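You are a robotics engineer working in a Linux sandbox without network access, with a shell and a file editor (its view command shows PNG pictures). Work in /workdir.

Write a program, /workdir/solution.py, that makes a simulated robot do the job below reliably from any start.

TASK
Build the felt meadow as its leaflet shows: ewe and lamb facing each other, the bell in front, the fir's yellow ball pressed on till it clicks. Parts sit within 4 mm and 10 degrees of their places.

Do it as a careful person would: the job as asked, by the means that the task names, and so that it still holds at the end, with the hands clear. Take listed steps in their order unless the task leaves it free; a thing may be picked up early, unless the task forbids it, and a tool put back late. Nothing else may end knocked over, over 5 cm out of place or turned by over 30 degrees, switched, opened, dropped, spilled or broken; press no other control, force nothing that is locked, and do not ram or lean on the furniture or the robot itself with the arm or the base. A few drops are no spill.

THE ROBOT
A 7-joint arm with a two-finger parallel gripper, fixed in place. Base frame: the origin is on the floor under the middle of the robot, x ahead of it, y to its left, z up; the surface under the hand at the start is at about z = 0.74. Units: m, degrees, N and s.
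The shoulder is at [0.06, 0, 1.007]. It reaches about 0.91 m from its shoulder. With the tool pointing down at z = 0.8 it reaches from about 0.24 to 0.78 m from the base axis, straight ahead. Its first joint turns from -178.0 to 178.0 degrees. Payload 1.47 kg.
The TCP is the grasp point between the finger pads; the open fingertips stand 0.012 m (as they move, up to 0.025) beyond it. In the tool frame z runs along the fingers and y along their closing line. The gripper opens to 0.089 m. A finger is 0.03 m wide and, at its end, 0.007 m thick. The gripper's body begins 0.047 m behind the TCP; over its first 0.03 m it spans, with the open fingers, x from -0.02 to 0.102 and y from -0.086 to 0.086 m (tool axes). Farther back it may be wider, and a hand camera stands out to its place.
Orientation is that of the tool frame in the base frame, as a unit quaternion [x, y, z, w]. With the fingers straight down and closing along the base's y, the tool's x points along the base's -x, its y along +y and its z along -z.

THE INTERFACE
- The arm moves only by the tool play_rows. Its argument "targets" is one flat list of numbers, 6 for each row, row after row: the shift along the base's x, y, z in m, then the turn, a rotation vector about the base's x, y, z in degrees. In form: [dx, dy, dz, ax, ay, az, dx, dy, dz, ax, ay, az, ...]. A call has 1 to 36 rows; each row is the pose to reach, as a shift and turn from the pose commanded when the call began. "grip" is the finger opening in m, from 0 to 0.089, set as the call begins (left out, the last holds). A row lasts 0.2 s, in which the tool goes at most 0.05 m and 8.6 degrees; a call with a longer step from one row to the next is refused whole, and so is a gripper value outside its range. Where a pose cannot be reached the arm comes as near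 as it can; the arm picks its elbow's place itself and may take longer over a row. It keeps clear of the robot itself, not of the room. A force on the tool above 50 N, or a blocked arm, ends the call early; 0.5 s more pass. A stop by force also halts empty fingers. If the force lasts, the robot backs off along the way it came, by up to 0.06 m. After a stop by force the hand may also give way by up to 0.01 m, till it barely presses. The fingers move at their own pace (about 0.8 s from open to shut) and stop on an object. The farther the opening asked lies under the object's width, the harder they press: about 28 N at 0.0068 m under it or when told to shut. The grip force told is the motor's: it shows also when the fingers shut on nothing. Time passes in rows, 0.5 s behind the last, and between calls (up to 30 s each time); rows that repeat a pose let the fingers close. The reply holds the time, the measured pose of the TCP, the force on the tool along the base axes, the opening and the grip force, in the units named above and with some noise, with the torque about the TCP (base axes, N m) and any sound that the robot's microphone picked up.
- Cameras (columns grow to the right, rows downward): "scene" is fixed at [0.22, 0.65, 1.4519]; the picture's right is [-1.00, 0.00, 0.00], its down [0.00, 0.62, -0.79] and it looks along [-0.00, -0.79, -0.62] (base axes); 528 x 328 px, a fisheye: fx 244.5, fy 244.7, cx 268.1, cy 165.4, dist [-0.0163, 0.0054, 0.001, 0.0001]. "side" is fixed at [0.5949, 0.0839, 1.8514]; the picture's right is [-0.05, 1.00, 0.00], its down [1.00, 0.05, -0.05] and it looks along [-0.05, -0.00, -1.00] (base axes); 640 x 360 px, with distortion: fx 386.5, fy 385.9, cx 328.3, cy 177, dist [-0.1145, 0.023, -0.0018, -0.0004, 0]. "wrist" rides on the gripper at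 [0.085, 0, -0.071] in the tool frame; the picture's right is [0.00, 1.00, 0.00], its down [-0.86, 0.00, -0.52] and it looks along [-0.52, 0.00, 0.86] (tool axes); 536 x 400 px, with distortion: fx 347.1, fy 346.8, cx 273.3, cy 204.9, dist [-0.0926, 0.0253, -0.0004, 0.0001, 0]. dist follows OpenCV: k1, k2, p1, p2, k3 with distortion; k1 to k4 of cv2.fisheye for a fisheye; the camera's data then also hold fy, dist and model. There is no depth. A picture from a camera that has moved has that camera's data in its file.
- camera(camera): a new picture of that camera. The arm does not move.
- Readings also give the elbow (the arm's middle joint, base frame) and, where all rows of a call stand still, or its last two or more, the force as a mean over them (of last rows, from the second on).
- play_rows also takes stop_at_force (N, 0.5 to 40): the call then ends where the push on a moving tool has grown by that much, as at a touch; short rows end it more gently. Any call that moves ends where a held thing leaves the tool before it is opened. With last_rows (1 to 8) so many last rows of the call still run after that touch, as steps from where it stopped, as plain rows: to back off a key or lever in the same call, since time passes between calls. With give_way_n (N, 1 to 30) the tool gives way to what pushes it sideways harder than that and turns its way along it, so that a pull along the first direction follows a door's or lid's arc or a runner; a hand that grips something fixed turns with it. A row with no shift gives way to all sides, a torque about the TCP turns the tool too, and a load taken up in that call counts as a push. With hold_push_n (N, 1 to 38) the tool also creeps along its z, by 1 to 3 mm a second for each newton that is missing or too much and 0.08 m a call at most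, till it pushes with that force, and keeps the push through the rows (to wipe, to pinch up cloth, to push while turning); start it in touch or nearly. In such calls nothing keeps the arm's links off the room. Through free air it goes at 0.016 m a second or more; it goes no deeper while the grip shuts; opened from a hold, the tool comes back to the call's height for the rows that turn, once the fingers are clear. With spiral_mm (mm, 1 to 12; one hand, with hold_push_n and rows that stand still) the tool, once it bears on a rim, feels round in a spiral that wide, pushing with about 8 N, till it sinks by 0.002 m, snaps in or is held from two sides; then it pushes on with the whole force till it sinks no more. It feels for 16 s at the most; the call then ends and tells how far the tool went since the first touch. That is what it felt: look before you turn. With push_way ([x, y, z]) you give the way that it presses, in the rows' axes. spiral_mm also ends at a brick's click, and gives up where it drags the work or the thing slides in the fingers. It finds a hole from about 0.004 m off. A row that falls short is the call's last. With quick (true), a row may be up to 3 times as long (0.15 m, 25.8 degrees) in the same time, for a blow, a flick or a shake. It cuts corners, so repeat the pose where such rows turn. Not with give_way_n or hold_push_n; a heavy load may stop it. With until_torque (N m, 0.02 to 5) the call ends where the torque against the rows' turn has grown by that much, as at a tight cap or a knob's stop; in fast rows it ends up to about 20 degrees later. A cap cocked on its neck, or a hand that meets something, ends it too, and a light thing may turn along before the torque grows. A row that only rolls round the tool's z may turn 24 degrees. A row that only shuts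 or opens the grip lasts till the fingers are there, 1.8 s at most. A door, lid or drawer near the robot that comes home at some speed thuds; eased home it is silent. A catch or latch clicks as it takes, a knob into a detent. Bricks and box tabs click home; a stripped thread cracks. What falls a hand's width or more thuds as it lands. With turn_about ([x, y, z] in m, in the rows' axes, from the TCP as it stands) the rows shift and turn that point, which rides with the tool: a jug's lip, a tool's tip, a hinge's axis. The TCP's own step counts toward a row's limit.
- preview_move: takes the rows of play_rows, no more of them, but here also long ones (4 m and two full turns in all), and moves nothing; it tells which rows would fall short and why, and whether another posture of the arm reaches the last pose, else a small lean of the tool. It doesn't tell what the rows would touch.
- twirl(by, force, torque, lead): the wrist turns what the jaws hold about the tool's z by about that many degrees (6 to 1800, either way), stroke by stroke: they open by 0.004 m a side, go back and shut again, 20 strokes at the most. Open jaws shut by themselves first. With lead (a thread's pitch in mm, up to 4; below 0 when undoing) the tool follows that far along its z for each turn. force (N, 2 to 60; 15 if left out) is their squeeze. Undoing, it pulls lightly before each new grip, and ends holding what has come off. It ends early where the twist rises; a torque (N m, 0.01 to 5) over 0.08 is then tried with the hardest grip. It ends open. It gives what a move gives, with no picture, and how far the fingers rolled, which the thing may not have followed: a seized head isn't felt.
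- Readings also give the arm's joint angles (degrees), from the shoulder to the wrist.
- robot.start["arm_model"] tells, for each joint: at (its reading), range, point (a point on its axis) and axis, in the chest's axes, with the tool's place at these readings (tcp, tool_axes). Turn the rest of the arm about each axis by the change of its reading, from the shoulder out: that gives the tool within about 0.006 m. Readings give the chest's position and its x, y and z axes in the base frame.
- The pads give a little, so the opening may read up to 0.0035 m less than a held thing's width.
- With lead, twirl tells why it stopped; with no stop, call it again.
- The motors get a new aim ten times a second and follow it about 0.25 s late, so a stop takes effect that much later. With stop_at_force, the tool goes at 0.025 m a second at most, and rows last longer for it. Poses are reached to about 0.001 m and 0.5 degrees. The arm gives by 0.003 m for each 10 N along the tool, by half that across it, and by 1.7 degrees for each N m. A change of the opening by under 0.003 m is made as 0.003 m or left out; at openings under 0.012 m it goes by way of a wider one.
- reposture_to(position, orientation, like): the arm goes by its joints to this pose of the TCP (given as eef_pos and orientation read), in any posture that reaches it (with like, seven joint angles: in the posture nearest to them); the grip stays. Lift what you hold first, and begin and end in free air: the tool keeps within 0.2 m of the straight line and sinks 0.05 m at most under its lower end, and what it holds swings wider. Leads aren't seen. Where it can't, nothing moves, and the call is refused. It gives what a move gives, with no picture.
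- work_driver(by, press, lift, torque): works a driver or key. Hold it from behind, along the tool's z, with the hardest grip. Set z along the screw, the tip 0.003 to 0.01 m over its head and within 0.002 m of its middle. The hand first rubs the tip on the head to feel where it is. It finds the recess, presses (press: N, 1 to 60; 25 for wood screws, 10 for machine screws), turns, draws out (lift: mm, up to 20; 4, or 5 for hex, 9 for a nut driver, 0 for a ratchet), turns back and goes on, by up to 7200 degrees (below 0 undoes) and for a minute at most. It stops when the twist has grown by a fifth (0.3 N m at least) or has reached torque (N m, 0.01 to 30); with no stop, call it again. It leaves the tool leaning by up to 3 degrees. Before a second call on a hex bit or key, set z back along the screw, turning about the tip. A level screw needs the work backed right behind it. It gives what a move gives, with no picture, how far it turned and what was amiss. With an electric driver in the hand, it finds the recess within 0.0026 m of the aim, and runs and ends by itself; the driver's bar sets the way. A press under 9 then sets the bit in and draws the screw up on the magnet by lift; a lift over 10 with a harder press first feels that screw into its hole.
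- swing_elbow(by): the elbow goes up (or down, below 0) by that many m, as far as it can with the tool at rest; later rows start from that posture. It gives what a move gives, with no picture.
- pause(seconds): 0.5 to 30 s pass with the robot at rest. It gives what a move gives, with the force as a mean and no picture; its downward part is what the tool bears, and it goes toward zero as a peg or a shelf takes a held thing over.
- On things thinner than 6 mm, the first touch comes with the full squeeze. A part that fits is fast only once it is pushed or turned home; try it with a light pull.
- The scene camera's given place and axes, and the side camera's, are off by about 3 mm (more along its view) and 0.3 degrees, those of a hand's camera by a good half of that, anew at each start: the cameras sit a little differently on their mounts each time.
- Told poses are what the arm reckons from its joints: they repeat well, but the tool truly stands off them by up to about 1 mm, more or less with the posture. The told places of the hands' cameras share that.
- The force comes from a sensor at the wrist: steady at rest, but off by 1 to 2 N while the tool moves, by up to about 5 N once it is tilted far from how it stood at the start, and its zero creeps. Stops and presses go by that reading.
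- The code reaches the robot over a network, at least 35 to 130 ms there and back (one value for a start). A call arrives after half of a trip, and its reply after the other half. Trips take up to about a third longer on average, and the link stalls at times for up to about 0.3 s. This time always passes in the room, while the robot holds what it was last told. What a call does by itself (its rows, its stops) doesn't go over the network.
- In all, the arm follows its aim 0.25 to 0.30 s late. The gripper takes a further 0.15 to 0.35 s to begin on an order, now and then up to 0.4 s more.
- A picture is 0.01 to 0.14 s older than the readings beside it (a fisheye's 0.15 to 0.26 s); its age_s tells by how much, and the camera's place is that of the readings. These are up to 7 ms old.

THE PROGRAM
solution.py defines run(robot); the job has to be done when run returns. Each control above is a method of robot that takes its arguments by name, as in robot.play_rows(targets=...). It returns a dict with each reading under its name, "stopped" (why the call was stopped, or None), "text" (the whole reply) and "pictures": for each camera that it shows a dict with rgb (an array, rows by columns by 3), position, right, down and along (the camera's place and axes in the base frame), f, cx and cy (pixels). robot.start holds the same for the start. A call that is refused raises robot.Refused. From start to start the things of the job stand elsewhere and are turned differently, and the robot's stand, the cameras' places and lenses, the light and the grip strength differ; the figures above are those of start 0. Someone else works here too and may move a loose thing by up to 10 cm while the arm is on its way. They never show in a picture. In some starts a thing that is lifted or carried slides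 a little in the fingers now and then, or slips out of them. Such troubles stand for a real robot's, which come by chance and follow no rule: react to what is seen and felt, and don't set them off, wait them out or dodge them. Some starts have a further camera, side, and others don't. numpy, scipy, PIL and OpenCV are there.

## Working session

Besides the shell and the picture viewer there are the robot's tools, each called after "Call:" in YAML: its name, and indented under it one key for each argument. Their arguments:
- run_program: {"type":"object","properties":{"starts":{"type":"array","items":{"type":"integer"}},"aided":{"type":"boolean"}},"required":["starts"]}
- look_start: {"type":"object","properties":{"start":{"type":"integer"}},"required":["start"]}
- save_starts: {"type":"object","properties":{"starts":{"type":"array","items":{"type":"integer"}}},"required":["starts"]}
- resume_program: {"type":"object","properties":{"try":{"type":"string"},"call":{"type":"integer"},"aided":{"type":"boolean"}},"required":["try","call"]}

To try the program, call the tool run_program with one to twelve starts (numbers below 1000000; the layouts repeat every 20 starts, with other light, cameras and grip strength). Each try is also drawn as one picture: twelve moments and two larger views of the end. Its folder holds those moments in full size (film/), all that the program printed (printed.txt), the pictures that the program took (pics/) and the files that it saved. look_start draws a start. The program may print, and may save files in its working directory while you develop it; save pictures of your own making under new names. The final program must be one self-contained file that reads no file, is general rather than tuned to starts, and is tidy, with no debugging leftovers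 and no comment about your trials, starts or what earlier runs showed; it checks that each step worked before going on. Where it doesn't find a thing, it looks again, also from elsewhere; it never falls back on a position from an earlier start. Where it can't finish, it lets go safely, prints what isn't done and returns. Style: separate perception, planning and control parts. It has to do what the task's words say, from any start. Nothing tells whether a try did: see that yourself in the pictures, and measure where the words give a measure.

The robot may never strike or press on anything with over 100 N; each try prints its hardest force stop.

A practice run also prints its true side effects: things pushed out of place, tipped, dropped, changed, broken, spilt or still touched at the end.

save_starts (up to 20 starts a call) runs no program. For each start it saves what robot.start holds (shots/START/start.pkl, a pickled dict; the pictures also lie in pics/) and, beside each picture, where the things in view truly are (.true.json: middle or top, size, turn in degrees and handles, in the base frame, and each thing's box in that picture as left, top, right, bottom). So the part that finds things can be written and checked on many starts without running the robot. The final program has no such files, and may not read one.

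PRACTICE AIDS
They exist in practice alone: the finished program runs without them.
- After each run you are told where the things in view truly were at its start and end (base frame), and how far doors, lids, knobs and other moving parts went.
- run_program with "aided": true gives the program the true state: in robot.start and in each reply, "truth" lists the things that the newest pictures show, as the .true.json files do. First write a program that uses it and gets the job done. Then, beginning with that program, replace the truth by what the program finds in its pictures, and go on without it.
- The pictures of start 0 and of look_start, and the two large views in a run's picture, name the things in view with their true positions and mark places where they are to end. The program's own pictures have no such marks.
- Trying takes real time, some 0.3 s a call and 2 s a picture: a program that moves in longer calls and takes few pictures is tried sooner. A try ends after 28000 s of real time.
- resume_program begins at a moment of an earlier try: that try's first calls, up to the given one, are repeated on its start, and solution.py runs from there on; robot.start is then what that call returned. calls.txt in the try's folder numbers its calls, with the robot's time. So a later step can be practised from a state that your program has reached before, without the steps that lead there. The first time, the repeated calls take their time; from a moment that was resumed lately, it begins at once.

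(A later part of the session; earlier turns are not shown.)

```bash
cd /workdir && ls && cat mk.sh && wc -l src/* && cat src/00_head.py src/10_parts.py
```

```text
data
dev
mk.sh
pics
runs
shots
solution.py
src
start0
tmp
#!/bin/bash
# mk.sh final | mk.sh [seat list] [cap]
cd /workdir; if [ "$1" = final ]; then cat src/*.py > solution.py; else cat src/*.py dev/trace.py > solution.py; [ -n "$1" ] && sed -i "s/^_ONLY = None/_ONLY = $1/" solution.py; [ -n "$2" ] && sed -i "s/^_CAP = 1600/_CAP = $2/" solution.py; fi; python -c "exec(open('solution.py').read())" && wc -l solution.py
   76 src/00_head.py
  291 src/10_parts.py
  537 src/20_vision.py
  135 src/25_scene.py
  372 src/30_plan.py
   92 src/40_arm.py
  391 src/50_job.py
 1894 total
"""Builds the felt meadow: ewe, lamb and fir on the green slab.

Lengths are in mm and angles in degrees; a pose is a 4 x 4 matrix in the robot's base frame.
The file has five sections: the parts, perception, planning, control and the job itself.
"""
from dataclasses import dataclass, field
from functools import lru_cache
from itertools import product

import cv2
import numpy as np
from scipy import ndimage
from scipy.spatial import ConvexHull
from scipy.spatial.transform import Rotation

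UP = np.array([0.0, 0.0, 1.0])


class Trouble(Exception):
    """A step did not go as planned; the job looks again and goes on from what it sees."""


def pose(at=(0, 0, 0), rot=np.eye(3)):
    """One pose, or a stack of them."""
    out = np.zeros(np.broadcast_shapes(np.shape(at)[:-1], rot.shape[:-2]) + (4, 4))
    out[..., :3, :3], out[..., :3, 3], out[..., 3, 3] = rot, at, 1
    return out


def turn(axis, degrees):
    return Rotation.from_rotvec(np.multiply.outer(np.radians(degrees), axis)).as_matrix()


def carry(by, points):
    """The points, moved by a pose."""
    return np.asarray(points, float) @ by[:3, :3].T + by[:3, 3]


def shifted(start, by):
    return pose(start[..., :3, 3] + by, start[..., :3, :3])


def raised(start, by):
    return shifted(start, np.multiply.outer(by, UP))


def inverse(of):
    return np.linalg.inv(of)


def unit(vector):
    return vector / np.maximum(np.linalg.norm(vector, axis=-1, keepdims=True), 1e-9)


def wrap(degrees):
    return (degrees + 180) % 360 - 180


def heading(vector):
    return np.degrees(np.arctan2(vector[..., 1], vector[..., 0]))


def angle_between(a, b):
    return np.degrees(np.arccos(np.clip((unit(a) * unit(b)).sum(-1), -1, 1)))


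def gap(a, b):
    """The distance between two poses' origins."""
    return float(np.linalg.norm(a[:3, 3] - b[:3, 3]))


def swing(a, b):
    """The turn from one pose to another, as a rotation vector."""
    return Rotation.from_matrix(b[..., :3, :3] @ np.swapaxes(a[..., :3, :3], -1, -2)).as_rotvec(degrees=True)


# ---------------------------------------------------------------------------------------------
# The parts: what they look like, where they may be held and where the leaflet puts them.
# A part's origin is the middle of its underside; z is up and x is the way an animal faces.
# ---------------------------------------------------------------------------------------------

TABLE_TOP, MAT_TOP, SLAB_HEIGHT = 740.0, 749.0, 23.0
HOLE_DEPTH = 13.0


def oval(size, at, power=(2.0, 2.0), taper=0.0, steps=16):
    """Points on a superellipsoid, cut off flat at the part's underside."""
    u, v = np.meshgrid(np.linspace(-np.pi / 2, np.pi / 2, steps // 2 + 1),
                       np.linspace(0, 2 * np.pi, steps, endpoint=False))
    ray = np.stack([np.sin(u), np.cos(u) * np.cos(v), np.cos(u) * np.sin(v)], -1).reshape(-1, 3)
    along, around = power
    girth = (abs(ray[:, 1:]) ** around).sum(1) ** (along / around)
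    points = ray * (abs(ray[:, :1]) ** along + girth[:, None]) ** (-1 / along)
    points[:, 1] *= 1 - taper * points[:, 0]
    return np.maximum(points * size + at, [-np.inf, -np.inf, 0])


def lathe(profile, at=(0, 0), steps=32):
    """Points on a round body from its (radius, height) profile."""
    angle = np.linspace(0, 2 * np.pi, steps, endpoint=False)
    return np.vstack([np.c_[at[0] + r * np.cos(angle), at[1] + r * np.sin(angle), np.full(steps, z)]
                      for r, z in profile])


def square(profile, at=(0, 0)):
    """Points on a square post from its (half width, height) profile."""
    return np.array([[at[0] + i * w, at[1] + j * w, z] for w, z in profile for i in (-1, 1) for j in (-1, 1)])


def box(xs, ys, zs):
    return np.array(list(product(xs, ys, zs)), float)


class Piece:
    """A convex piece of a part. One that faces a way is a flat mark on the part, such as a hole."""

    def __init__(self, points, colours, faces=None, weight=1.0):
        self.colours, self.weight = tuple(colours.split()), weight
        self.faces = None if faces is None else np.array(faces, float)
        if faces is not None:
            points = np.vstack([points, points - 0.1 * self.faces])
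        self.hull = ConvexHull(points)
        self.corners = points[self.hull.vertices]
        self.planes = np.unique(self.hull.equations.round(6), axis=0)
        self.middle = (points.min(0) + points.max(0)) / 2
        self.radius = np.linalg.norm(points - self.middle, axis=1).max()

    def entry(self, start, way, grown=0.0):
        """How far along its way each ray enters the piece; infinite where it misses."""
        start, way = np.broadcast_arrays(start, way)
        out = np.full(len(way), np.inf)
        near = np.linalg.norm(np.cross(self.middle - start, way), axis=1) < self.radius + 2 * grown
        slope = way[near] @ self.planes[:, :3].T + 1e-12
        reach = (grown - self.planes[:, 3] - start[near] @ self.planes[:, :3].T) / slope
        first, last = np.where(slope < 0, reach, -np.inf).max(1), np.where(slope > 0, reach, np.inf).min(1)
        out[near] = np.where(first < last, first, np.inf)
        return out

    def covers(self, points):
        return (points @ self.planes[:, :3].T + self.planes[:, 3]).max(1) < (0.0 if self.faces is None else 0.5)

    def dots(self, count):
        """Points spread over the surface, their normals, and the area that each stands for."""
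        triangles = self.hull.points[self.hull.simplices]
        areas = np.linalg.norm(np.cross(*(triangles[:, 1:] - triangles[:, :1]).transpose(1, 0, 2)), axis=1) / 2
        order = np.lexsort((heading(triangles.mean(1)), (triangles.mean(1)[:, 2] / 3).round()))
        chosen = order[np.searchsorted(np.cumsum(areas[order]), (np.arange(count) + 0.5) / count * areas.sum())]
        mix = np.random.default_rng(0).dirichlet([1, 1, 1], count)
        return (np.einsum("nk,nkd->nd", mix, triangles[chosen]), self.hull.equations[chosen, :3],
                np.full(count, areas.sum() / count))


@dataclass(eq=False)
class Hold:
    """A way to grip a part: where the pads meet it and how wide it is there."""
    at: tuple
    width: float
    bites: tuple                # how far the fingertips may reach past that place, best first
    ways: tuple = ()            # headings of the closing line in the part; any, if none is given
    rolls: tuple = (0,)         # how far the closing line may slope
    give: float = 0.0           # how much a soft part flattens between the pads


@dataclass(eq=False)
class Part:
    name: str
    pieces: list
    holds: list = field(default_factory=list)
    round: bool = False
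    reversible: bool = False    # the same when turned over
    paint: object = None        # gives the colours of a point on the first piece, where they vary

    def __post_init__(self):
        self.corners = np.vstack([piece.corners for piece in self.pieces])
        self.middle = self.pieces[0].middle
        self.radius = np.linalg.norm(self.corners - self.middle, axis=1).max()
        self.height = self.corners[:, 2].max()
        self.colours = self.pieces[0].colours
        dots, self.palette = [], []
        for piece in self.pieces:
            points, normals, areas = piece.dots(360 if piece is self.pieces[0] else 50)
            bare = np.ones(len(points), bool) if piece.faces is None else normals @ piece.faces > 0.9
            for other in self.pieces:
                if other is not piece and piece.faces is None:
                    bare &= ~other.covers(points)
            for point, normal, area in zip(points[bare], normals[bare], areas[bare]):
                painted = self.paint and piece is self.pieces[0]
                colours = tuple(self.paint(point).split()) if painted else piece.colours
                if colours not in self.palette:
                    self.palette.append(colours)
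                dots.append([*point, *normal, area * piece.weight, self.palette.index(colours)])
        dots = np.array(dots, np.float32)
        self.dots, self.normals, self.areas, self.shades = dots[:, :3], dots[:, 3:6], dots[:, 6], dots[:, 7].astype(int)


def four(half_x, half_y, at=(0, 0)):
    return [(at[0] + i * half_x, at[1] + j * half_y) for i in (-1, 1) for j in (-1, 1)]


def hole(radius, z, at=(0, 0), faces=1, weight=2.0):
    return Piece(lathe([(radius, z)], at, 24), "shade dark", (0, 0, faces), weight)


def socket(z, at=(0, 0), faces=1):
    return Piece(square([(4.1, z)], at), "shade dark brown wood", (0, 0, faces), 2.0)


def leg(name, colour, radius, length, width, bite):
    profile = [(radius - 1.8, 0), (radius, 1.8), (radius, length - 1.8), (radius - 1.8, length)]
    return Part(name, [Piece(lathe(profile, steps=20), colour)],
                [Hold((0, 0, length - 7), width, (bite, 7, 4))], round=True, reversible=True)


def neck(x, seat, top, half):
    return Piece(square([(half, seat), (half, top - 0.8), (half - 0.8, top)], (x, 0)), "wood", weight=4.0)


def head(name, size, power, taper, level, ear, eye, colour, curls, width):
    pieces = [Piece(oval(size, (0, 0, level), power, taper, 28), f"{colour} {curls}"), socket(0, (-8.8, 0), -1)]
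    for side in (-1, 1):
        pieces.append(Piece(oval((4.6, 8.5, 2.5), np.multiply(ear, (1, side, 1))), colour, weight=1.5))
        pieces.append(Piece(oval((1.6, 1.6, 1.6), np.multiply(eye, (1, side, 1)), steps=10), "white", weight=3.0))

    def paint(point):
        if point[2] > 1.75 * level and -14 < point[0] < -4:
            return curls
        return f"{colour} {curls}" if point[2] > 1.4 * level and point[0] < 4 else colour

    cheeks = Hold((-1, 0, level), width, (9, 5), (90, -90))
    ends = Hold((0, 0, level), 2 * size[0], (8, 5), (0, 180))
    brow = Hold((3, 0, level + 2), width - 0.7, (7, 4), (90, -90))
    ears = Hold((ear[0], 0, ear[2]), 2 * (ear[1] + 8.7), (7,), (90, -90))
    return Part(name, pieces, [cheeks, ends, brow, ears], paint=paint)


def tier(name, rim, top, width):
    profile = [(rim - 1.2, 0), (rim, 1.5), (rim - 0.4, 7), (top, 20)]
    return Part(name, [Piece(lathe(profile, steps=40), "fir"), hole(4.1, 20), hole(4.1, 0, faces=-1)],
                [Hold((0, 0, 5.5), width, (4, 2.5))], round=True)


def ball(name, colour, radius, level, flat, bore):
    """A felt ball, which is flat round the hole that it stands on."""
    arc = np.radians(np.linspace(-32, 90, 12))
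    profile = [(flat, 0), *zip(radius * np.cos(arc), level + radius * np.sin(arc))]
    return Part(name, [Piece(lathe(profile), colour), hole(bore, 0, faces=-1)],
                [Hold((0, 0, level), 2 * radius, (level - 1.5, 3.5, 1.5), give=7.0)], round=True)


EWE_AT, LAMB_AT, FIR_AT = (-90, 20), (35, -40), (112, 35)
EWE_HOLES, LAMB_HOLES = four(23, 13.5, EWE_AT), four(17.48, 10.26, LAMB_AT)
SLAB_HOLES = np.array(EWE_HOLES + LAMB_HOLES + [FIR_AT])
SLAB = Part("slab", [Piece(np.vstack([lathe([(22, 22.5), (22, SLAB_HEIGHT)], at, 16) for at in four(135, 55)]), "grass", weight=0.3),
                     Piece(np.vstack([lathe([(25, 0), (25, 22)], at, 16) for at in four(135, 55)]), "grass wood brown", weight=0)]
            + [hole(radius, SLAB_HEIGHT, at) for radius, at in zip([5.5] * 4 + [4.6] * 4 + [5.0], SLAB_HOLES)])
BLACK_LEG = leg("black leg", "dark", 5.25, 52, 10.8, 11)
BROWN_LEG = leg("brown leg", "brown", 4.4, 42, 9.2, 8)
EWE = Part("ewe's body",
           [Piece(oval((46.4, 28, 27.1), (0, 0, 25.4), (3.18, 3.17), steps=32), "white"), neck(27, 52.6, 71.5, 3.76),
            Piece(lathe([(2.55, 49.3), (2.55, 58.1), (1.8, 58.9)], (-34.2, 0), 12), "wood", weight=4.0),
            Piece(lathe([(10.1, 43), (10.1, 52.6)], (27, 0), 16), "white")]
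           + [hole(5.8, 0, at, -1) for at in four(23, 13.5)],
           [Hold((0, 0, 25.4), 52.4, (13, 8), (90, -90), (0, 6, -6))])
LAMB = Part("lamb's body",
            [Piece(oval((35.7, 21.3, 20.3), (0, 0, 19.7), (3.04, 3.31), steps=32), "beige"), neck(20.5, 39.9, 51.7, 3.6),
             Piece(oval((5.5, 4.5, 7.8), (-35.5, 0, 26.6)), "beige", weight=2.0),
             Piece(lathe([(10.6, 31), (10.6, 39.9)], (20.5, 0), 16), "beige")]
            + [hole(4.9, 0, at, -1) for at in four(17.48, 10.26)],
            [Hold((0, 0, 19.7), 40.0, (11, 7), (90, -90), (0, 6, -6))])
EWE_HEAD = head("ewe's head", (21.9, 13.0, 14.9), (2.53, 2.64), 0.11, 13.2, (-12, 18.5, 19.4), (6.15, 11.0, 18.7),
                "dark", "white", 26.8)
LAMB_HEAD = head("lamb's head", (19.0, 11.4, 13.65), (2.49, 2.45), 0.12, 11.8, (-12, 16.6, 17), (6, 9.9, 17),
                 "brown", "beige", 22.8)
COLLAR = Part("collar", [Piece(lathe([(12.6, 0), (13.8, 1.4), (13.8, 6.6), (12.6, 8)]), "red"), socket(8), socket(0, faces=-1),
                         Piece(oval((3.3, 3.3, 3.3), (17.7, 0, 4)), "yellow cloth wood", weight=4.0)],
              [Hold((0, 0, 5), 24.0, (4.5, 3), (90, -90))], reversible=True)
POMPOM = ball("tail pompom", "white", 9.1, 6.3, 5.0, 2.8)
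BALL = ball("yellow ball", "yellow cloth", 11.0, 7.8, 6.5, 4.2)
BALLS = (POMPOM, BALL)
TIERS = [tier("largest tier", 29.35, 14.8, 57.2), tier("large tier", 24.85, 13.1, 48.4),
         tier("small tier", 20.35, 11.1, 38.8), tier("smallest tier", 15.75, 8.9, 30.4)]
TRUNK = Part("trunk", [Piece(lathe([(2.4, 0), (4.04, 1.65), (4.04, 125.35), (2.4, 127)], steps=16), "wood"),
                       Piece(lathe([(8.7, 14.4), (8.7, 34.6)], steps=20), "brown")],
             [Hold((0, 0, 105), 8.0, (18, 8, 4))], round=True)

# The purple board on which the kit is laid out, with its racks for the legs and two stands.
BOARD = Part("board", [Piece(box((-360, 360), (-170, 170), (0, 9)), "mat"),
                       Piece(box((-175, -15), (-124, -96), (9, 23)), "wood"),
                       Piece(box((15, 175), (-124, -96), (9, 23)), "wood"),
                       Piece(box((216, 244), (-54, -26), (9, 26)), "wood"),
                       Piece(lathe([(9, 9), (9, 16)], (-225, 25)), "wood", weight=0)])
STANDS = {BLACK_LEG: [pose((x, -110, 13)) for x in (-161, -117, -73, -29)],
          BROWN_LEG: [pose((x, -110, 13)) for x in (29, 73, 117, 161)],
          TRUNK: [pose((230, -40, 13))],
          COLLAR: [pose((-225, 25, 16), turn(UP, 10))]}
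CRADLE = (-73, -110, 21)        # the underside of a ball that lies on a hole of the rack


@dataclass(eq=False)
class Seat:
    """A place that the leaflet gives to a part."""
    part: Part
    base: Part
    at: np.ndarray              # the part's pose on its base
    depth: float                # how far it sinks after it first meets the base
    enough: float               # how far in it must be before it may be let go
    mouth: tuple = (0, 0, 0)    # the point of the part that meets the base


SEATS = [
    *(Seat(BLACK_LEG, SLAB, pose((*at, SLAB_HEIGHT - HOLE_DEPTH)), HOLE_DEPTH, 6) for at in EWE_HOLES),
    *(Seat(BROWN_LEG, SLAB, pose((*at, SLAB_HEIGHT - HOLE_DEPTH)), HOLE_DEPTH, 6) for at in LAMB_HOLES),
    Seat(EWE, SLAB, pose((*EWE_AT, 53)), 9, 6),
    Seat(LAMB, SLAB, pose((*LAMB_AT, 43), turn(UP, 180)), 9, 6),
    Seat(POMPOM, EWE, pose((-34.2, 0, 50.2)), 8.7, 5.5),
    Seat(COLLAR, EWE, pose((27, 0, 52.6)), 18.9, 10),
    Seat(EWE_HEAD, EWE, pose((35.8, 0, 60.6)), 10.9, 7, (-8.8, 0, 0)),
    Seat(LAMB_HEAD, LAMB, pose((29.3, 0, 39.9)), 11.8, 7, (-8.8, 0, 0)),
    Seat(TRUNK, SLAB, pose((*FIR_AT, SLAB_HEIGHT - HOLE_DEPTH)), HOLE_DEPTH, 9),
    *(Seat(part, TRUNK, pose((0, 0, z)), 127 - z, 10) for part, z in zip(TIERS, (36.5, 56.5, 76.5, 96.5))),
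    Seat(BALL, TRUNK, pose((0, 0, 116.6)), 10.4, 3),
]

# The hand, in the tool frame.
CAMERA_AT = np.array([85.0, 0.0, -70.7])
CAMERA_DIP = 58.85
CAMERA = pose(CAMERA_AT, turn([0, 1.0, 0], CAMERA_DIP - 90) @ turn(UP, 90))
WIDEST = 88.0
PAD = 15.5                      # half the width of a finger


def fingertip(opening):
    """How far the fingertips stand beyond the TCP; they swing forward as they close."""
    return np.sqrt(55.0 ** 2 - (opening / 2 - 8.935) ** 2) - 30.04


def fingers(opening):
    """The corner points of each finger's end, its root and its link to the palm."""
    y, z = opening / 2, fingertip(opening)
    end = np.vstack([box((-12, 12), (y, y + 7), (z,)), box((-PAD, PAD), (y, y + 7.5), (z - 2,)),
                     box((-PAD, PAD), (y, y + 15), (z - 38,))])
    root = np.vstack([box((-PAD, PAD), (y, y + 15), (z - 38,)), box((-17, 17), (y + 4, y + 29), (z - 58,))])
    link = np.vstack([box((-19, 19), (y + 4, y + 41.5), (z - 58, z - 70)), box((-19, 19), (14, 66), (-85,))])
    return [points * (1, side, 1) for side in (-1, 1) for points in (end, root, link)]


def finger_edges(opening):
    """The straight edges of a fingertip that the camera sees against the bench."""
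    edges = [((-14, 0, -22), (-14, 0, -5)), ((-10, 0, -1.65), (10, 0, -1.65)),
             ((13.6, 3.2, 0.25), (13.6, 6, 0.25)), ((15, 7.7, -4), (15, 7.7, -14))]
    return np.add(edges, (0, opening / 2, fingertip(opening)))


# The rest of the hand: palm, knuckles, camera, cable box, body and wrist.
HAND = [box((-20, 20), (-45, 45), (-47, -85)), box((-25, 25), (-66, 66), (-75, -130)),
        box((20, 108), (-24, 24), (-58, -100)), box((-62, -40), (-30, 30), (-88, -130)),
        lathe([(42, -77), (42, -190)], steps=12), lathe([(50, -190), (50, -350)], steps=12)]


def furniture(x, y):
    """The heights of what stands round the board, in its frame: leaflet, laundry, cabinet and wall."""
    leaflet = np.where(abs(x) < 260, np.clip((y - 194) / 0.6, 0, 290), 0)
    laundry = np.clip(1.2 * (-418 - x), 0, 95)
    walls = (x > 405) & (y > 140) | (x > 472) & (y > -80) | (y > 390)
    return TABLE_TOP + np.maximum(leaflet, laundry) + 2000 * walls
```

```bash
cd /workdir && cat src/40_arm.py src/50_job.py
```

```text
# ---------------------------------------------------------------------------------------------
# Control: the arm's moves and what it feels.
# ---------------------------------------------------------------------------------------------

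class Dropped(Trouble):
    """What the hand held has slipped out."""


class Arm:
    def __init__(self, robot):
        self.robot = robot
        self.clicked = False        # whether a click has been heard since the last part was taken
        self._read(robot.start)
        self.aim = self.pose        # the pose that the arm was last told to hold

    def _read(self, reply):
        self.pose = pose(1000 * np.array(reply["eef_pos"]), Rotation.from_quat(reply["orientation"]).as_matrix())
        self.force = np.array(reply.get("mean force", reply["force"]))
        self.opening, self.squeeze = 1000 * reply["grip_width"], reply["gripper_force"]
        self.last_joint = reply["joint angles"][6]
        self.clicked |= any(word in reply.get("text", "").partition("heard")[2] for word in ("snap", "click"))

    @property
    def state(self):
        """The aim as (x, y, z, wrist, lean, roll), with the wrist's angle on the side where the joint is."""
        state = state_of(self.aim)
        state[3] = self.last_joint + wrap(state[3] - self.last_joint)
        return state

    def play(self, poses, opening=None, **options):
        """Goes through the poses, one a row; tells whether a touch that was asked for ended the move."""
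        if opening is not None:
            options["grip"] = float(opening) / 1000
        for first in range(0, len(poses), 36):
            rows, start = np.array(poses[first:first + 36]), self.aim
            shifts = (rows[:, :3, 3] - start[:3, 3]) / 1000
            try:
                reply = self.robot.play_rows(targets=np.c_[shifts, swing(start, rows)].ravel().tolist(), **options)
            except self.robot.Refused as refusal:
                raise Trouble(f"a move was refused: {refusal}") from None
            self._read(reply)
            self.aim, stopped = rows[-1], reply["stopped"]
            if stopped and "as much as was asked" in stopped:
                way = unit(shifts[-1])
                self.aim = pose(start[:3, 3] + way * (way @ (self.pose[:3, 3] - start[:3, 3])), self.pose[:3, :3])
                return True
            if stopped:
                self.aim = self.pose
                raise (Dropped if "left the tool" in stopped else Trouble)(stopped)
        return False

    def _off(self, goal):
        """How far the hand is from a pose; a degree counts as 1.5 mm."""
        return max(gap(self.pose, goal), 1.5 * np.linalg.norm(swing(self.pose, goal)))

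    def travel(self, rows, opening=None):
        """Goes through free air and checks that it arrived."""
        self.play(rows + rows[-1:], opening)
        if self._off(rows[-1]) > 1.5:
            self.aim = self.pose
        if self._off(rows[-1]) > 6:
            raise Trouble("the arm falls short")

    def line(self, goal, step):
        return straight(self.state, state_of(goal), step)

    def slide(self, by, step=15):
        """Shifts the hand in a straight line, or as near to it as the arm reaches."""
        self.travel(self.line(within_reach(shifted(self.aim, by)), step))

    def feel(self, goal, force, step=5):
        """Goes toward a pose in a straight line; tells whether it touched something on the way."""
        return self.play(self.line(goal, step) + [goal], stop_at_force=force)

    def settle(self, goal):
        """Makes up for what is missing of a pose that the hand has all but reached."""
        for _ in range(3):
            if self._off(goal) > 0.65:
                self.aim = self.pose
                self.play([goal, goal])

    def grip(self, opening):
        self.play([self.aim], opening)

    def holds(self, hold):
        """Whether the fingers press on something that is about as wide as it should be."""
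        return -6 < self.opening - (hold.width - hold.give) < 3 and self.squeeze > 5

    def picture(self):
        return self.robot.camera(camera="wrist")["pictures"]["wrist"]


# ---------------------------------------------------------------------------------------------
# The job: survey the bench, then put each part in its seat in the leaflet's order.
# ---------------------------------------------------------------------------------------------

TRIES = 10                      # for each seat
HOPS = [(0, 0, 0)] + [(radius * np.cos(angle), radius * np.sin(angle), 0) for radius, count in ((1.1, 5), (2.2, 9))
                      for angle in np.linspace(0, 2 * np.pi, count, endpoint=False)]


class Job:
    def __init__(self, robot):
        self.arm, self.scene = Arm(robot), Scene()
        self.held = self.hold = None        # the part in the hand, posed in the tool frame, and how it is held
        self.done = set()                   # the seats that have been checked

    # Moving and looking

    @property
    def load(self):
        """The corners of what the hand holds, in the tool frame."""
        return carry(self.held.pose, self.held.part.corners) if self.held else np.zeros((0, 3))

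    @property
    def ahead(self):
        """The yaw with which the camera looks across the board toward the robot's side."""
        return heading(-self.scene.board.pose[:3, 1])

    def go(self, goal, opening=None):
        """Takes the hand and its load to a pose; the fingers close in free air before, and open after."""
        arm, space = self.arm, Space(self.scene.relief())
        change = 0 if opening is None else opening - arm.opening
        if change < -3:
            lack = 8 - min(space.headroom(arm.aim[None], size)[0][0] for size in (arm.opening, opening))
            if lack > 0:
                arm.slide(UP * min(lack, 160), 30)
            arm.grip(opening)
        arm.travel(plan_route(space, arm.state, goal, arm.opening, self.load))
        if change > 3:
            arm.grip(opening)

    def look(self):
        return View(self.arm.picture(), self.arm.pose, self.arm.opening, self.scene.tone, self.scene.mount)

    def look_at(self, target, yaws, dip, distance):
        tool = plan_view(Space(self.scene.relief()), target, np.array(yaws), dip, distance, self.load)
        self.go(tool, None if self.held else WIDEST)
        view = self.look()
        if self.held:
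            view.clear &= ~view.shadow([carry(view.tool, self.load)], 5)
        return view

    def look_again(self, target, views):
        """Adds a close view of a point from a side that none of these views has."""
        taken = np.array([heading(-view.tool[:3, 0]) for view in views] or [heading(-self.arm.aim[:3, 0])])
        apart = 65 if len(taken) == 1 else 125
        yaws = np.r_[taken + apart, taken - apart]
        fresh = [yaw for yaw in yaws if abs(wrap(yaw - taken)).min() > 0.7 * apart]
        views.append(self.look_at(target, fresh or yaws, 58, 175))

    # The survey

    def find_board(self):
        """Looks down from high up, in a fan round the robot, till the whole board has been seen."""
        arm, scene, views = self.arm, self.scene, []
        arm.slide(UP * max(1100 - arm.aim[2, 3], 1), ROW_SHIFT)
        for bearing in (20, 50, -10, 80, -40, 110, -70):
            target = SHOULDER * (1, 1, 0) + turn(UP, bearing) @ (490, 0, MAT_TOP)
            arm.travel(arm.line(view_pose(target, bearing + 180, 92, 570), ROW_SHIFT), WIDEST)
            picture = arm.picture()
            scene.tone = board_tone(picture["rgb"]) if scene.tone is None else scene.tone
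            if scene.tone is not None:
                views.append(View(picture, arm.pose, arm.opening, scene.tone, scene.mount))
                found = rectangle(views, "mat", MAT_TOP)
                if found and abs(np.array(found[1]) - np.ptp(BOARD.corners, axis=0)[:2]).max() < 20:
                    facing = 180 * (carry(inverse(found[0]), SHOULDER)[1] > 0)
                    return scene.lay_out(Thing(BOARD, found[0] @ pose((0, 0, TABLE_TOP - MAT_TOP), turn(UP, facing))))
        raise Trouble("the board is not to be seen")

    def scan(self, aside, height):
        """Pictures of the whole board from above."""
        spots = [carry(self.scene.board.pose, (x, -10, MAT_TOP - TABLE_TOP)) for x in (-340, -170, 0, 170, 320)]
        if gap(pose(spots[-1]), self.arm.pose) < gap(pose(spots[0]), self.arm.pose):
            spots.reverse()
        return [self.look_at(spot, [self.ahead + aside], 90, height) for spot in spots]

    def round_the_slab(self, dip, distance):
        """Pictures of the slab from three sides."""
        middle = raised(self.scene.slab.pose, SLAB_HEIGHT)[:3, 3]
        return [self.look_at(middle, [self.ahead + aside], dip + more, distance) for aside, more in ((-75, 0), (0, 12), (75, 0))]

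    def survey(self):
        """Measures the camera's mount, the board and the slab; gives the pictures."""
        scene = self.scene
        for aside in (0, 40, -40):
            views = self.scan(aside, 380)
            if scene.slab is None:
                scene.mount = calibrate(views)
            board, slab = flat_thing(BOARD, views, TABLE_TOP), flat_thing(SLAB, views, MAT_TOP, scene.slab)
            if board and slab:
                break
        else:
            raise Trouble("the slab is not to be seen")
        if scene.slab:
            scene.move(scene.slab, slab.pose)
        scene.lay_out(board, slab)
        close = self.round_the_slab(70, 300)
        scene.move(slab, refine(slab, close, scene.things, (2, 2, 0.01, 0.01, 0.01, 1), (4, 3, 2)).pose)
        return views + close

    def search(self, seat):
        """The loose part for a seat, or None if it turns out to sit there.
        A missing part is looked for where it last was, and then everywhere."""
        scene, part = self.scene, seat.part
        if scene.lacks(part) and part in scene.last_seen:
            spot = np.r_[scene.last_seen.pop(part)[:2], MAT_TOP]
            near_seat = np.linalg.norm((spot - (scene.base(seat).pose @ seat.at)[:3, 3])[:2]) < 30
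            if near_seat and self.inspect(seat) is not None:
                return None
            scene.spot(part, [self.look_at(spot, [heading(SHOULDER - spot) + aside], 78, 290) for aside in (-50, 50)])
        for aside, height in ((0, 330), (60, 300), (-60, 300)):
            if not scene.loose(part) or scene.lacks(part) and not aside:
                scene.spot(part, self.scan(aside, height))
        if scene.loose(part):
            return scene.loose(part)[0]
        if self.inspect(seat) is None:
            raise Trouble(f"the {part.name} is not to be seen")
        return None

    # Taking a part

    def choose(self, thing, seat, variety):
        """A grasp and a parking target: none if the part can go straight to its seat,
        else a free spot where a part that lies tipped or hemmed in is set down first."""
        space = Space(self.scene.relief(thing))
        direct = [seat_target(seat, self.scene.base(seat))]
        parking = list(parking_targets(space.relief, thing))
        slender = thing.part in (BLACK_LEG, BROWN_LEG, TRUNK)
        targets = direct + parking if slender or thing.tilt < 8 else parking[:1] + direct * (thing.tilt < 35) + parking[1:]
        for target in targets:
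            grasp = plan_grasp(space, thing, target, self.arm.state[3], variety)
            if grasp:
                return grasp, None if target in direct else target
        return None, None

    def hover(self, thing, grasp, above):
        """Brings the open fingers over a thing."""
        top = carry(thing.pose, thing.part.corners)[:, 2].max()
        self.go(within_reach(raised(grasp.tool, above + max(top - grasp.tool[2, 3], 0))), grasp.opening)

    def approach(self, thing, seat, variety):
        """Measures a thing from the side and from right above, and from more sides while there is doubt."""
        scene, views = self.scene, []
        grasp, parking = self.choose(thing, seat, variety)
        if not (grasp and scene.on_stand(thing)):
            yaw = heading(-grasp.tool[:3, 0] if grasp else SHOULDER - thing.middle)
            views.append(self.look_at(thing.middle, [yaw + 70, yaw - 70], 62, 170))
            scene.update(thing, views)
            grasp, parking = self.choose(thing, seat, variety)
        for look in range(3):
            if grasp and look == 0:
                self.hover(thing, grasp, 45)
                views.append(self.look())
            else:
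                self.look_again(thing.middle, views)
            sure = scene.update(thing, views)
            grasp, parking = self.choose(thing, seat, variety)
            if sure and grasp:
                break
        if grasp is None:
            raise Trouble(f"there is no way to grip the {thing.part.name}")
        return grasp, parking

    def take(self, thing, grasp):
        arm, hold = self.arm, grasp.hold
        self.hover(thing, grasp, 30)
        if arm.feel(raised(grasp.tool, 25), 4) or arm.feel(raised(grasp.tool, 3), 4):
            raise Trouble(f"the fingers met something at the {thing.part.name}")
        arm.settle(raised(grasp.tool, 3))
        if arm.feel(grasp.tool, 3, 1.5):
            arm.slide(UP * 0.7)
        arm.grip(0)
        if not arm.holds(hold):
            arm.grip(grasp.opening)
            raise Trouble(f"the grip on the {thing.part.name} is not as planned")
        held = inverse(arm.pose) @ grasp.tool @ grasp.held
        held[1, 3] -= carry(held, hold.at)[1]
        self.scene.forget(thing)
        self.held, self.hold, arm.clicked = Thing(thing.part, held), hold, False
        arm.slide(UP * 18, 6)

    # Putting it down

    def placing(self, target, stickiness):
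        space = Space(self.scene.relief())
        return plan_placing(space, self.held.pose, self.hold.width, target, self.arm.state[3], stickiness)

    def release(self, opening):
        thing = Thing(self.held.part, self.arm.pose @ self.held.pose)
        self.arm.grip(opening)
        self.held = None
        self.scene.things.append(thing)
        return thing

    def park(self, targets):
        """Sets down what the hand holds on a free spot."""
        arm = self.arm
        placing = next(filter(None, (self.placing(target, 200) for target in targets)), None)
        if placing is None:
            raise Trouble(f"there is no way to set the {self.held.part.name} down")
        tool = raised(placing.goal @ inverse(self.held.pose), placing.short)
        self.go(raised(tool, 20))
        arm.feel(raised(tool, 0 if placing.short else -3), 3, 2.5)
        self.release(placing.opening)
        arm.slide(UP * 20)

    def sight(self, seat):
        """Hovers over a seat and measures both it and the part in the hand; tells whether the seat is there."""
        arm, scene, held = self.arm, self.scene, self.held
        base = scene.base(seat)
        placing = self.placing(seat_target(seat, base), 200)
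        if placing is None:
            raise Trouble(f"the {held.part.name} does not reach its seat as it is held")
        mouth = carry(base.pose @ seat.at, np.add(seat.mouth, UP * seat.depth))
        hover = raised(placing.goal @ inverse(held.pose), seat.depth + 35)
        self.go(within_reach(sighting(hover, self.load, mouth)))
        if not arm.holds(self.hold):
            raise Trouble(f"the {held.part.name} is not in the hand as planned")
        view = self.look()
        fitted = scene.fit_held(Thing(held.part, arm.pose @ held.pose), self.hold, view)
        held.pose = inverse(arm.pose) @ fitted.pose
        return scene.fit_base(seat, view, fitted)

    def insert(self, seat, placing):
        """Lowers the part into its seat, trying all round where it sits on the rim; tells whether it went in."""
        arm, axis = self.arm, self.scene.base(seat).pose[:3, 2]
        entry = shifted(placing.goal @ inverse(self.held.pose), axis * seat.depth)
        travel = seat.depth - placing.short
        if arm.feel(within_reach(shifted(entry, axis * 15)), 5):
            raise Trouble(f"something is in the way of the {seat.part.name}")
        sunk = 0.0
        if not arm.feel(shifted(entry, axis * 4), 4):
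            arm.settle(shifted(entry, axis * 4))
        for hop in HOPS:
            start = shifted(entry, hop)
            if any(hop):
                lifted = shifted(arm.aim, axis * max(2.5 + sunk, 2.5))
                arm.play(arm.line(lifted, 4) + [lifted] + 2 * [shifted(start, axis * max(2.5, 2.5 - sunk))])
            for force in (3, 6):
                arm.feel(shifted(start, -axis * (travel + (0 if placing.short else 6))), force, 2)
                sunk = (entry[:3, 3] - arm.pose[:3, 3]) @ axis
                if sunk > travel - 1.5:
                    break
            if sunk > seat.enough:
                return True
        arm.slide(axis * (15 + max(sunk, 0)))
        return False

    def put(self, seat):
        for _ in range(3):
            if not self.sight(seat):
                self.survey()
                if not self.sight(seat):
                    raise Trouble(f"the {seat.base.name} is not where it was")
            placing = self.placing(seat_target(seat, self.scene.base(seat)), 10)
            if placing and self.insert(seat, placing):
                self.scene.seated[seat] = self.release(placing.opening)
                return self.arm.slide(UP * 20)
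        raise Trouble(f"the {seat.part.name} does not go in")

    # Checking and pressing home

    def inspect(self, seat):
        """How much too high a part stands in its seat, seen from up to three sides; None if it is not there."""
        views, middle = [], carry(self.scene.base(seat).pose @ seat.at, seat.part.middle)
        for _ in range(3):
            self.look_again(middle, views)
            high = self.scene.fit_seated(seat, views)
            if high is not None and high < 2.8:
                break
        return high

    def press(self, seat, most):
        """Presses a part down with the shut fingertips, till it clicks or the force is this much."""
        arm, thing = self.arm, self.scene.seated[seat]
        axis = self.scene.base(seat).pose[:3, 2]
        top = carry(thing.pose, np.add(seat.mouth, UP * thing.part.height))
        rots = np.array([hand_turn(heading(SHOULDER - top) + aside, lean) for aside, lean in product((0, -40, 40), range(0, -21, -4))])
        tools = pose(top - rots[..., 2] * fingertip(0), rots)
        tool = tools[reach_costs(tools, 10).argmin()]
        self.go(within_reach(raised(tool, 25)), 0)
        arm.feel(raised(tool, 4), 4)
        arm.settle(raised(tool, 4))
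        idle, clicked = arm.force, arm.clicked
        arm.feel(shifted(tool, -axis * 14), 3, 1.5)
        for _ in range(30):
            off = tool[:3, 3] - arm.pose[:3, 3]
            if arm.clicked > clicked or (arm.force - idle) @ axis > most or off @ axis > 16:
                break
            arm.play(2 * [shifted(arm.aim, 0.7 * (off - axis * (off @ axis)) - 1.6 * axis)])
        arm.play([shifted(arm.aim, axis * rise) for rise in (8, 16, 24)])
        arm.aim = arm.pose

    def confirm(self, seat):
        """Checks that a part sits in its seat, and presses it home if it has to be."""
        for presses in range(4):
            high = self.inspect(seat)
            if high is None or seat.part in TIERS and high > 6:
                break
            silent = seat.part is BALL and not self.arm.clicked and presses < 2
            if not silent and (high < 2.8 or seat.part in TIERS or presses > 1 and high < 3.8):
                return self.done.add(seat)
            self.press(seat, 42 if seat.part is BALL else 8)
        self.scene.forget(self.scene.seated[seat])
        raise Trouble(f"the {seat.part.name} does not sit in its place")

    def review(self):
        """Looks the whole meadow over; seats that seem amiss have to be checked again."""
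        views = self.round_the_slab(58, 330)
        for seat in SEATS:
            if seat.part not in (BLACK_LEG, BROWN_LEG, TRUNK, *TIERS):
                high = self.scene.fit_seated(seat, views)
                if high is None or high > 3.5:
                    self.done.discard(seat)

    # The whole

    def step(self, seat, variety):
        """Takes a part to its seat and checks it there, or only sets it down so that it can be gripped anew."""
        thing = None if seat in self.scene.seated else self.search(seat)
        if thing:
            grasp, parking = self.approach(thing, seat, variety)
            self.take(thing, grasp)
            if parking:
                return self.park([parking])
            self.put(seat)
        self.confirm(seat)

    def free_the_hand(self, trouble):
        """After a trouble: backs off, and sets down what the hand still holds."""
        arm = self.arm
        for last_resort in (False, False, True):
            if self.held and (isinstance(trouble, Dropped) or arm.opening < 3):
                self.scene.last_seen[self.held.part], self.held = arm.pose[:3, 3], None
            try:
                if self.held and last_resort:
                    arm.feel(raised(arm.aim, TABLE_TOP - arm.aim[2, 3]), 3)
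                    self.release(min(self.hold.width + 10, WIDEST))
                arm.slide(UP * 25)
                if self.held:
                    self.park(parking_targets(self.scene.relief(), Thing(self.held.part, arm.pose @ self.held.pose)))
                return
            except Trouble as another:
                trouble = another

    def fill(self, seat):
        """Works on a seat till its part sits there."""
        failures = 0
        for _ in range(TRIES):
            try:
                self.step(seat, failures)
            except Trouble as trouble:
                print(f"Trouble with the {seat.part.name}: {trouble}")
                failures += 1
                self.free_the_hand(trouble)
            if seat not in self.missing():
                return
        raise Trouble(f"the {seat.part.name} could not be put in its place")

    def missing(self):
        return [seat for seat in SEATS if seat not in self.done or seat not in self.scene.seated]

    def build(self):
        self.find_board()
        self.scene.take_stock(self.survey())
        for review in (True, False):
            while self.missing():
                self.done &= set(self.scene.seated)
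                self.fill(self.missing()[0])
            if review:
                self.review()
        self.arm.slide(UP * 60, 30)


def run(robot):
    job = Job(robot)
    try:
        job.build()
    except Trouble as trouble:
        print(f"Stopped: {trouble}")
    missing = [seat.part.name for seat in job.missing()]
    print("Not done: " + ", ".join(missing) if missing else "The meadow is built.")
```

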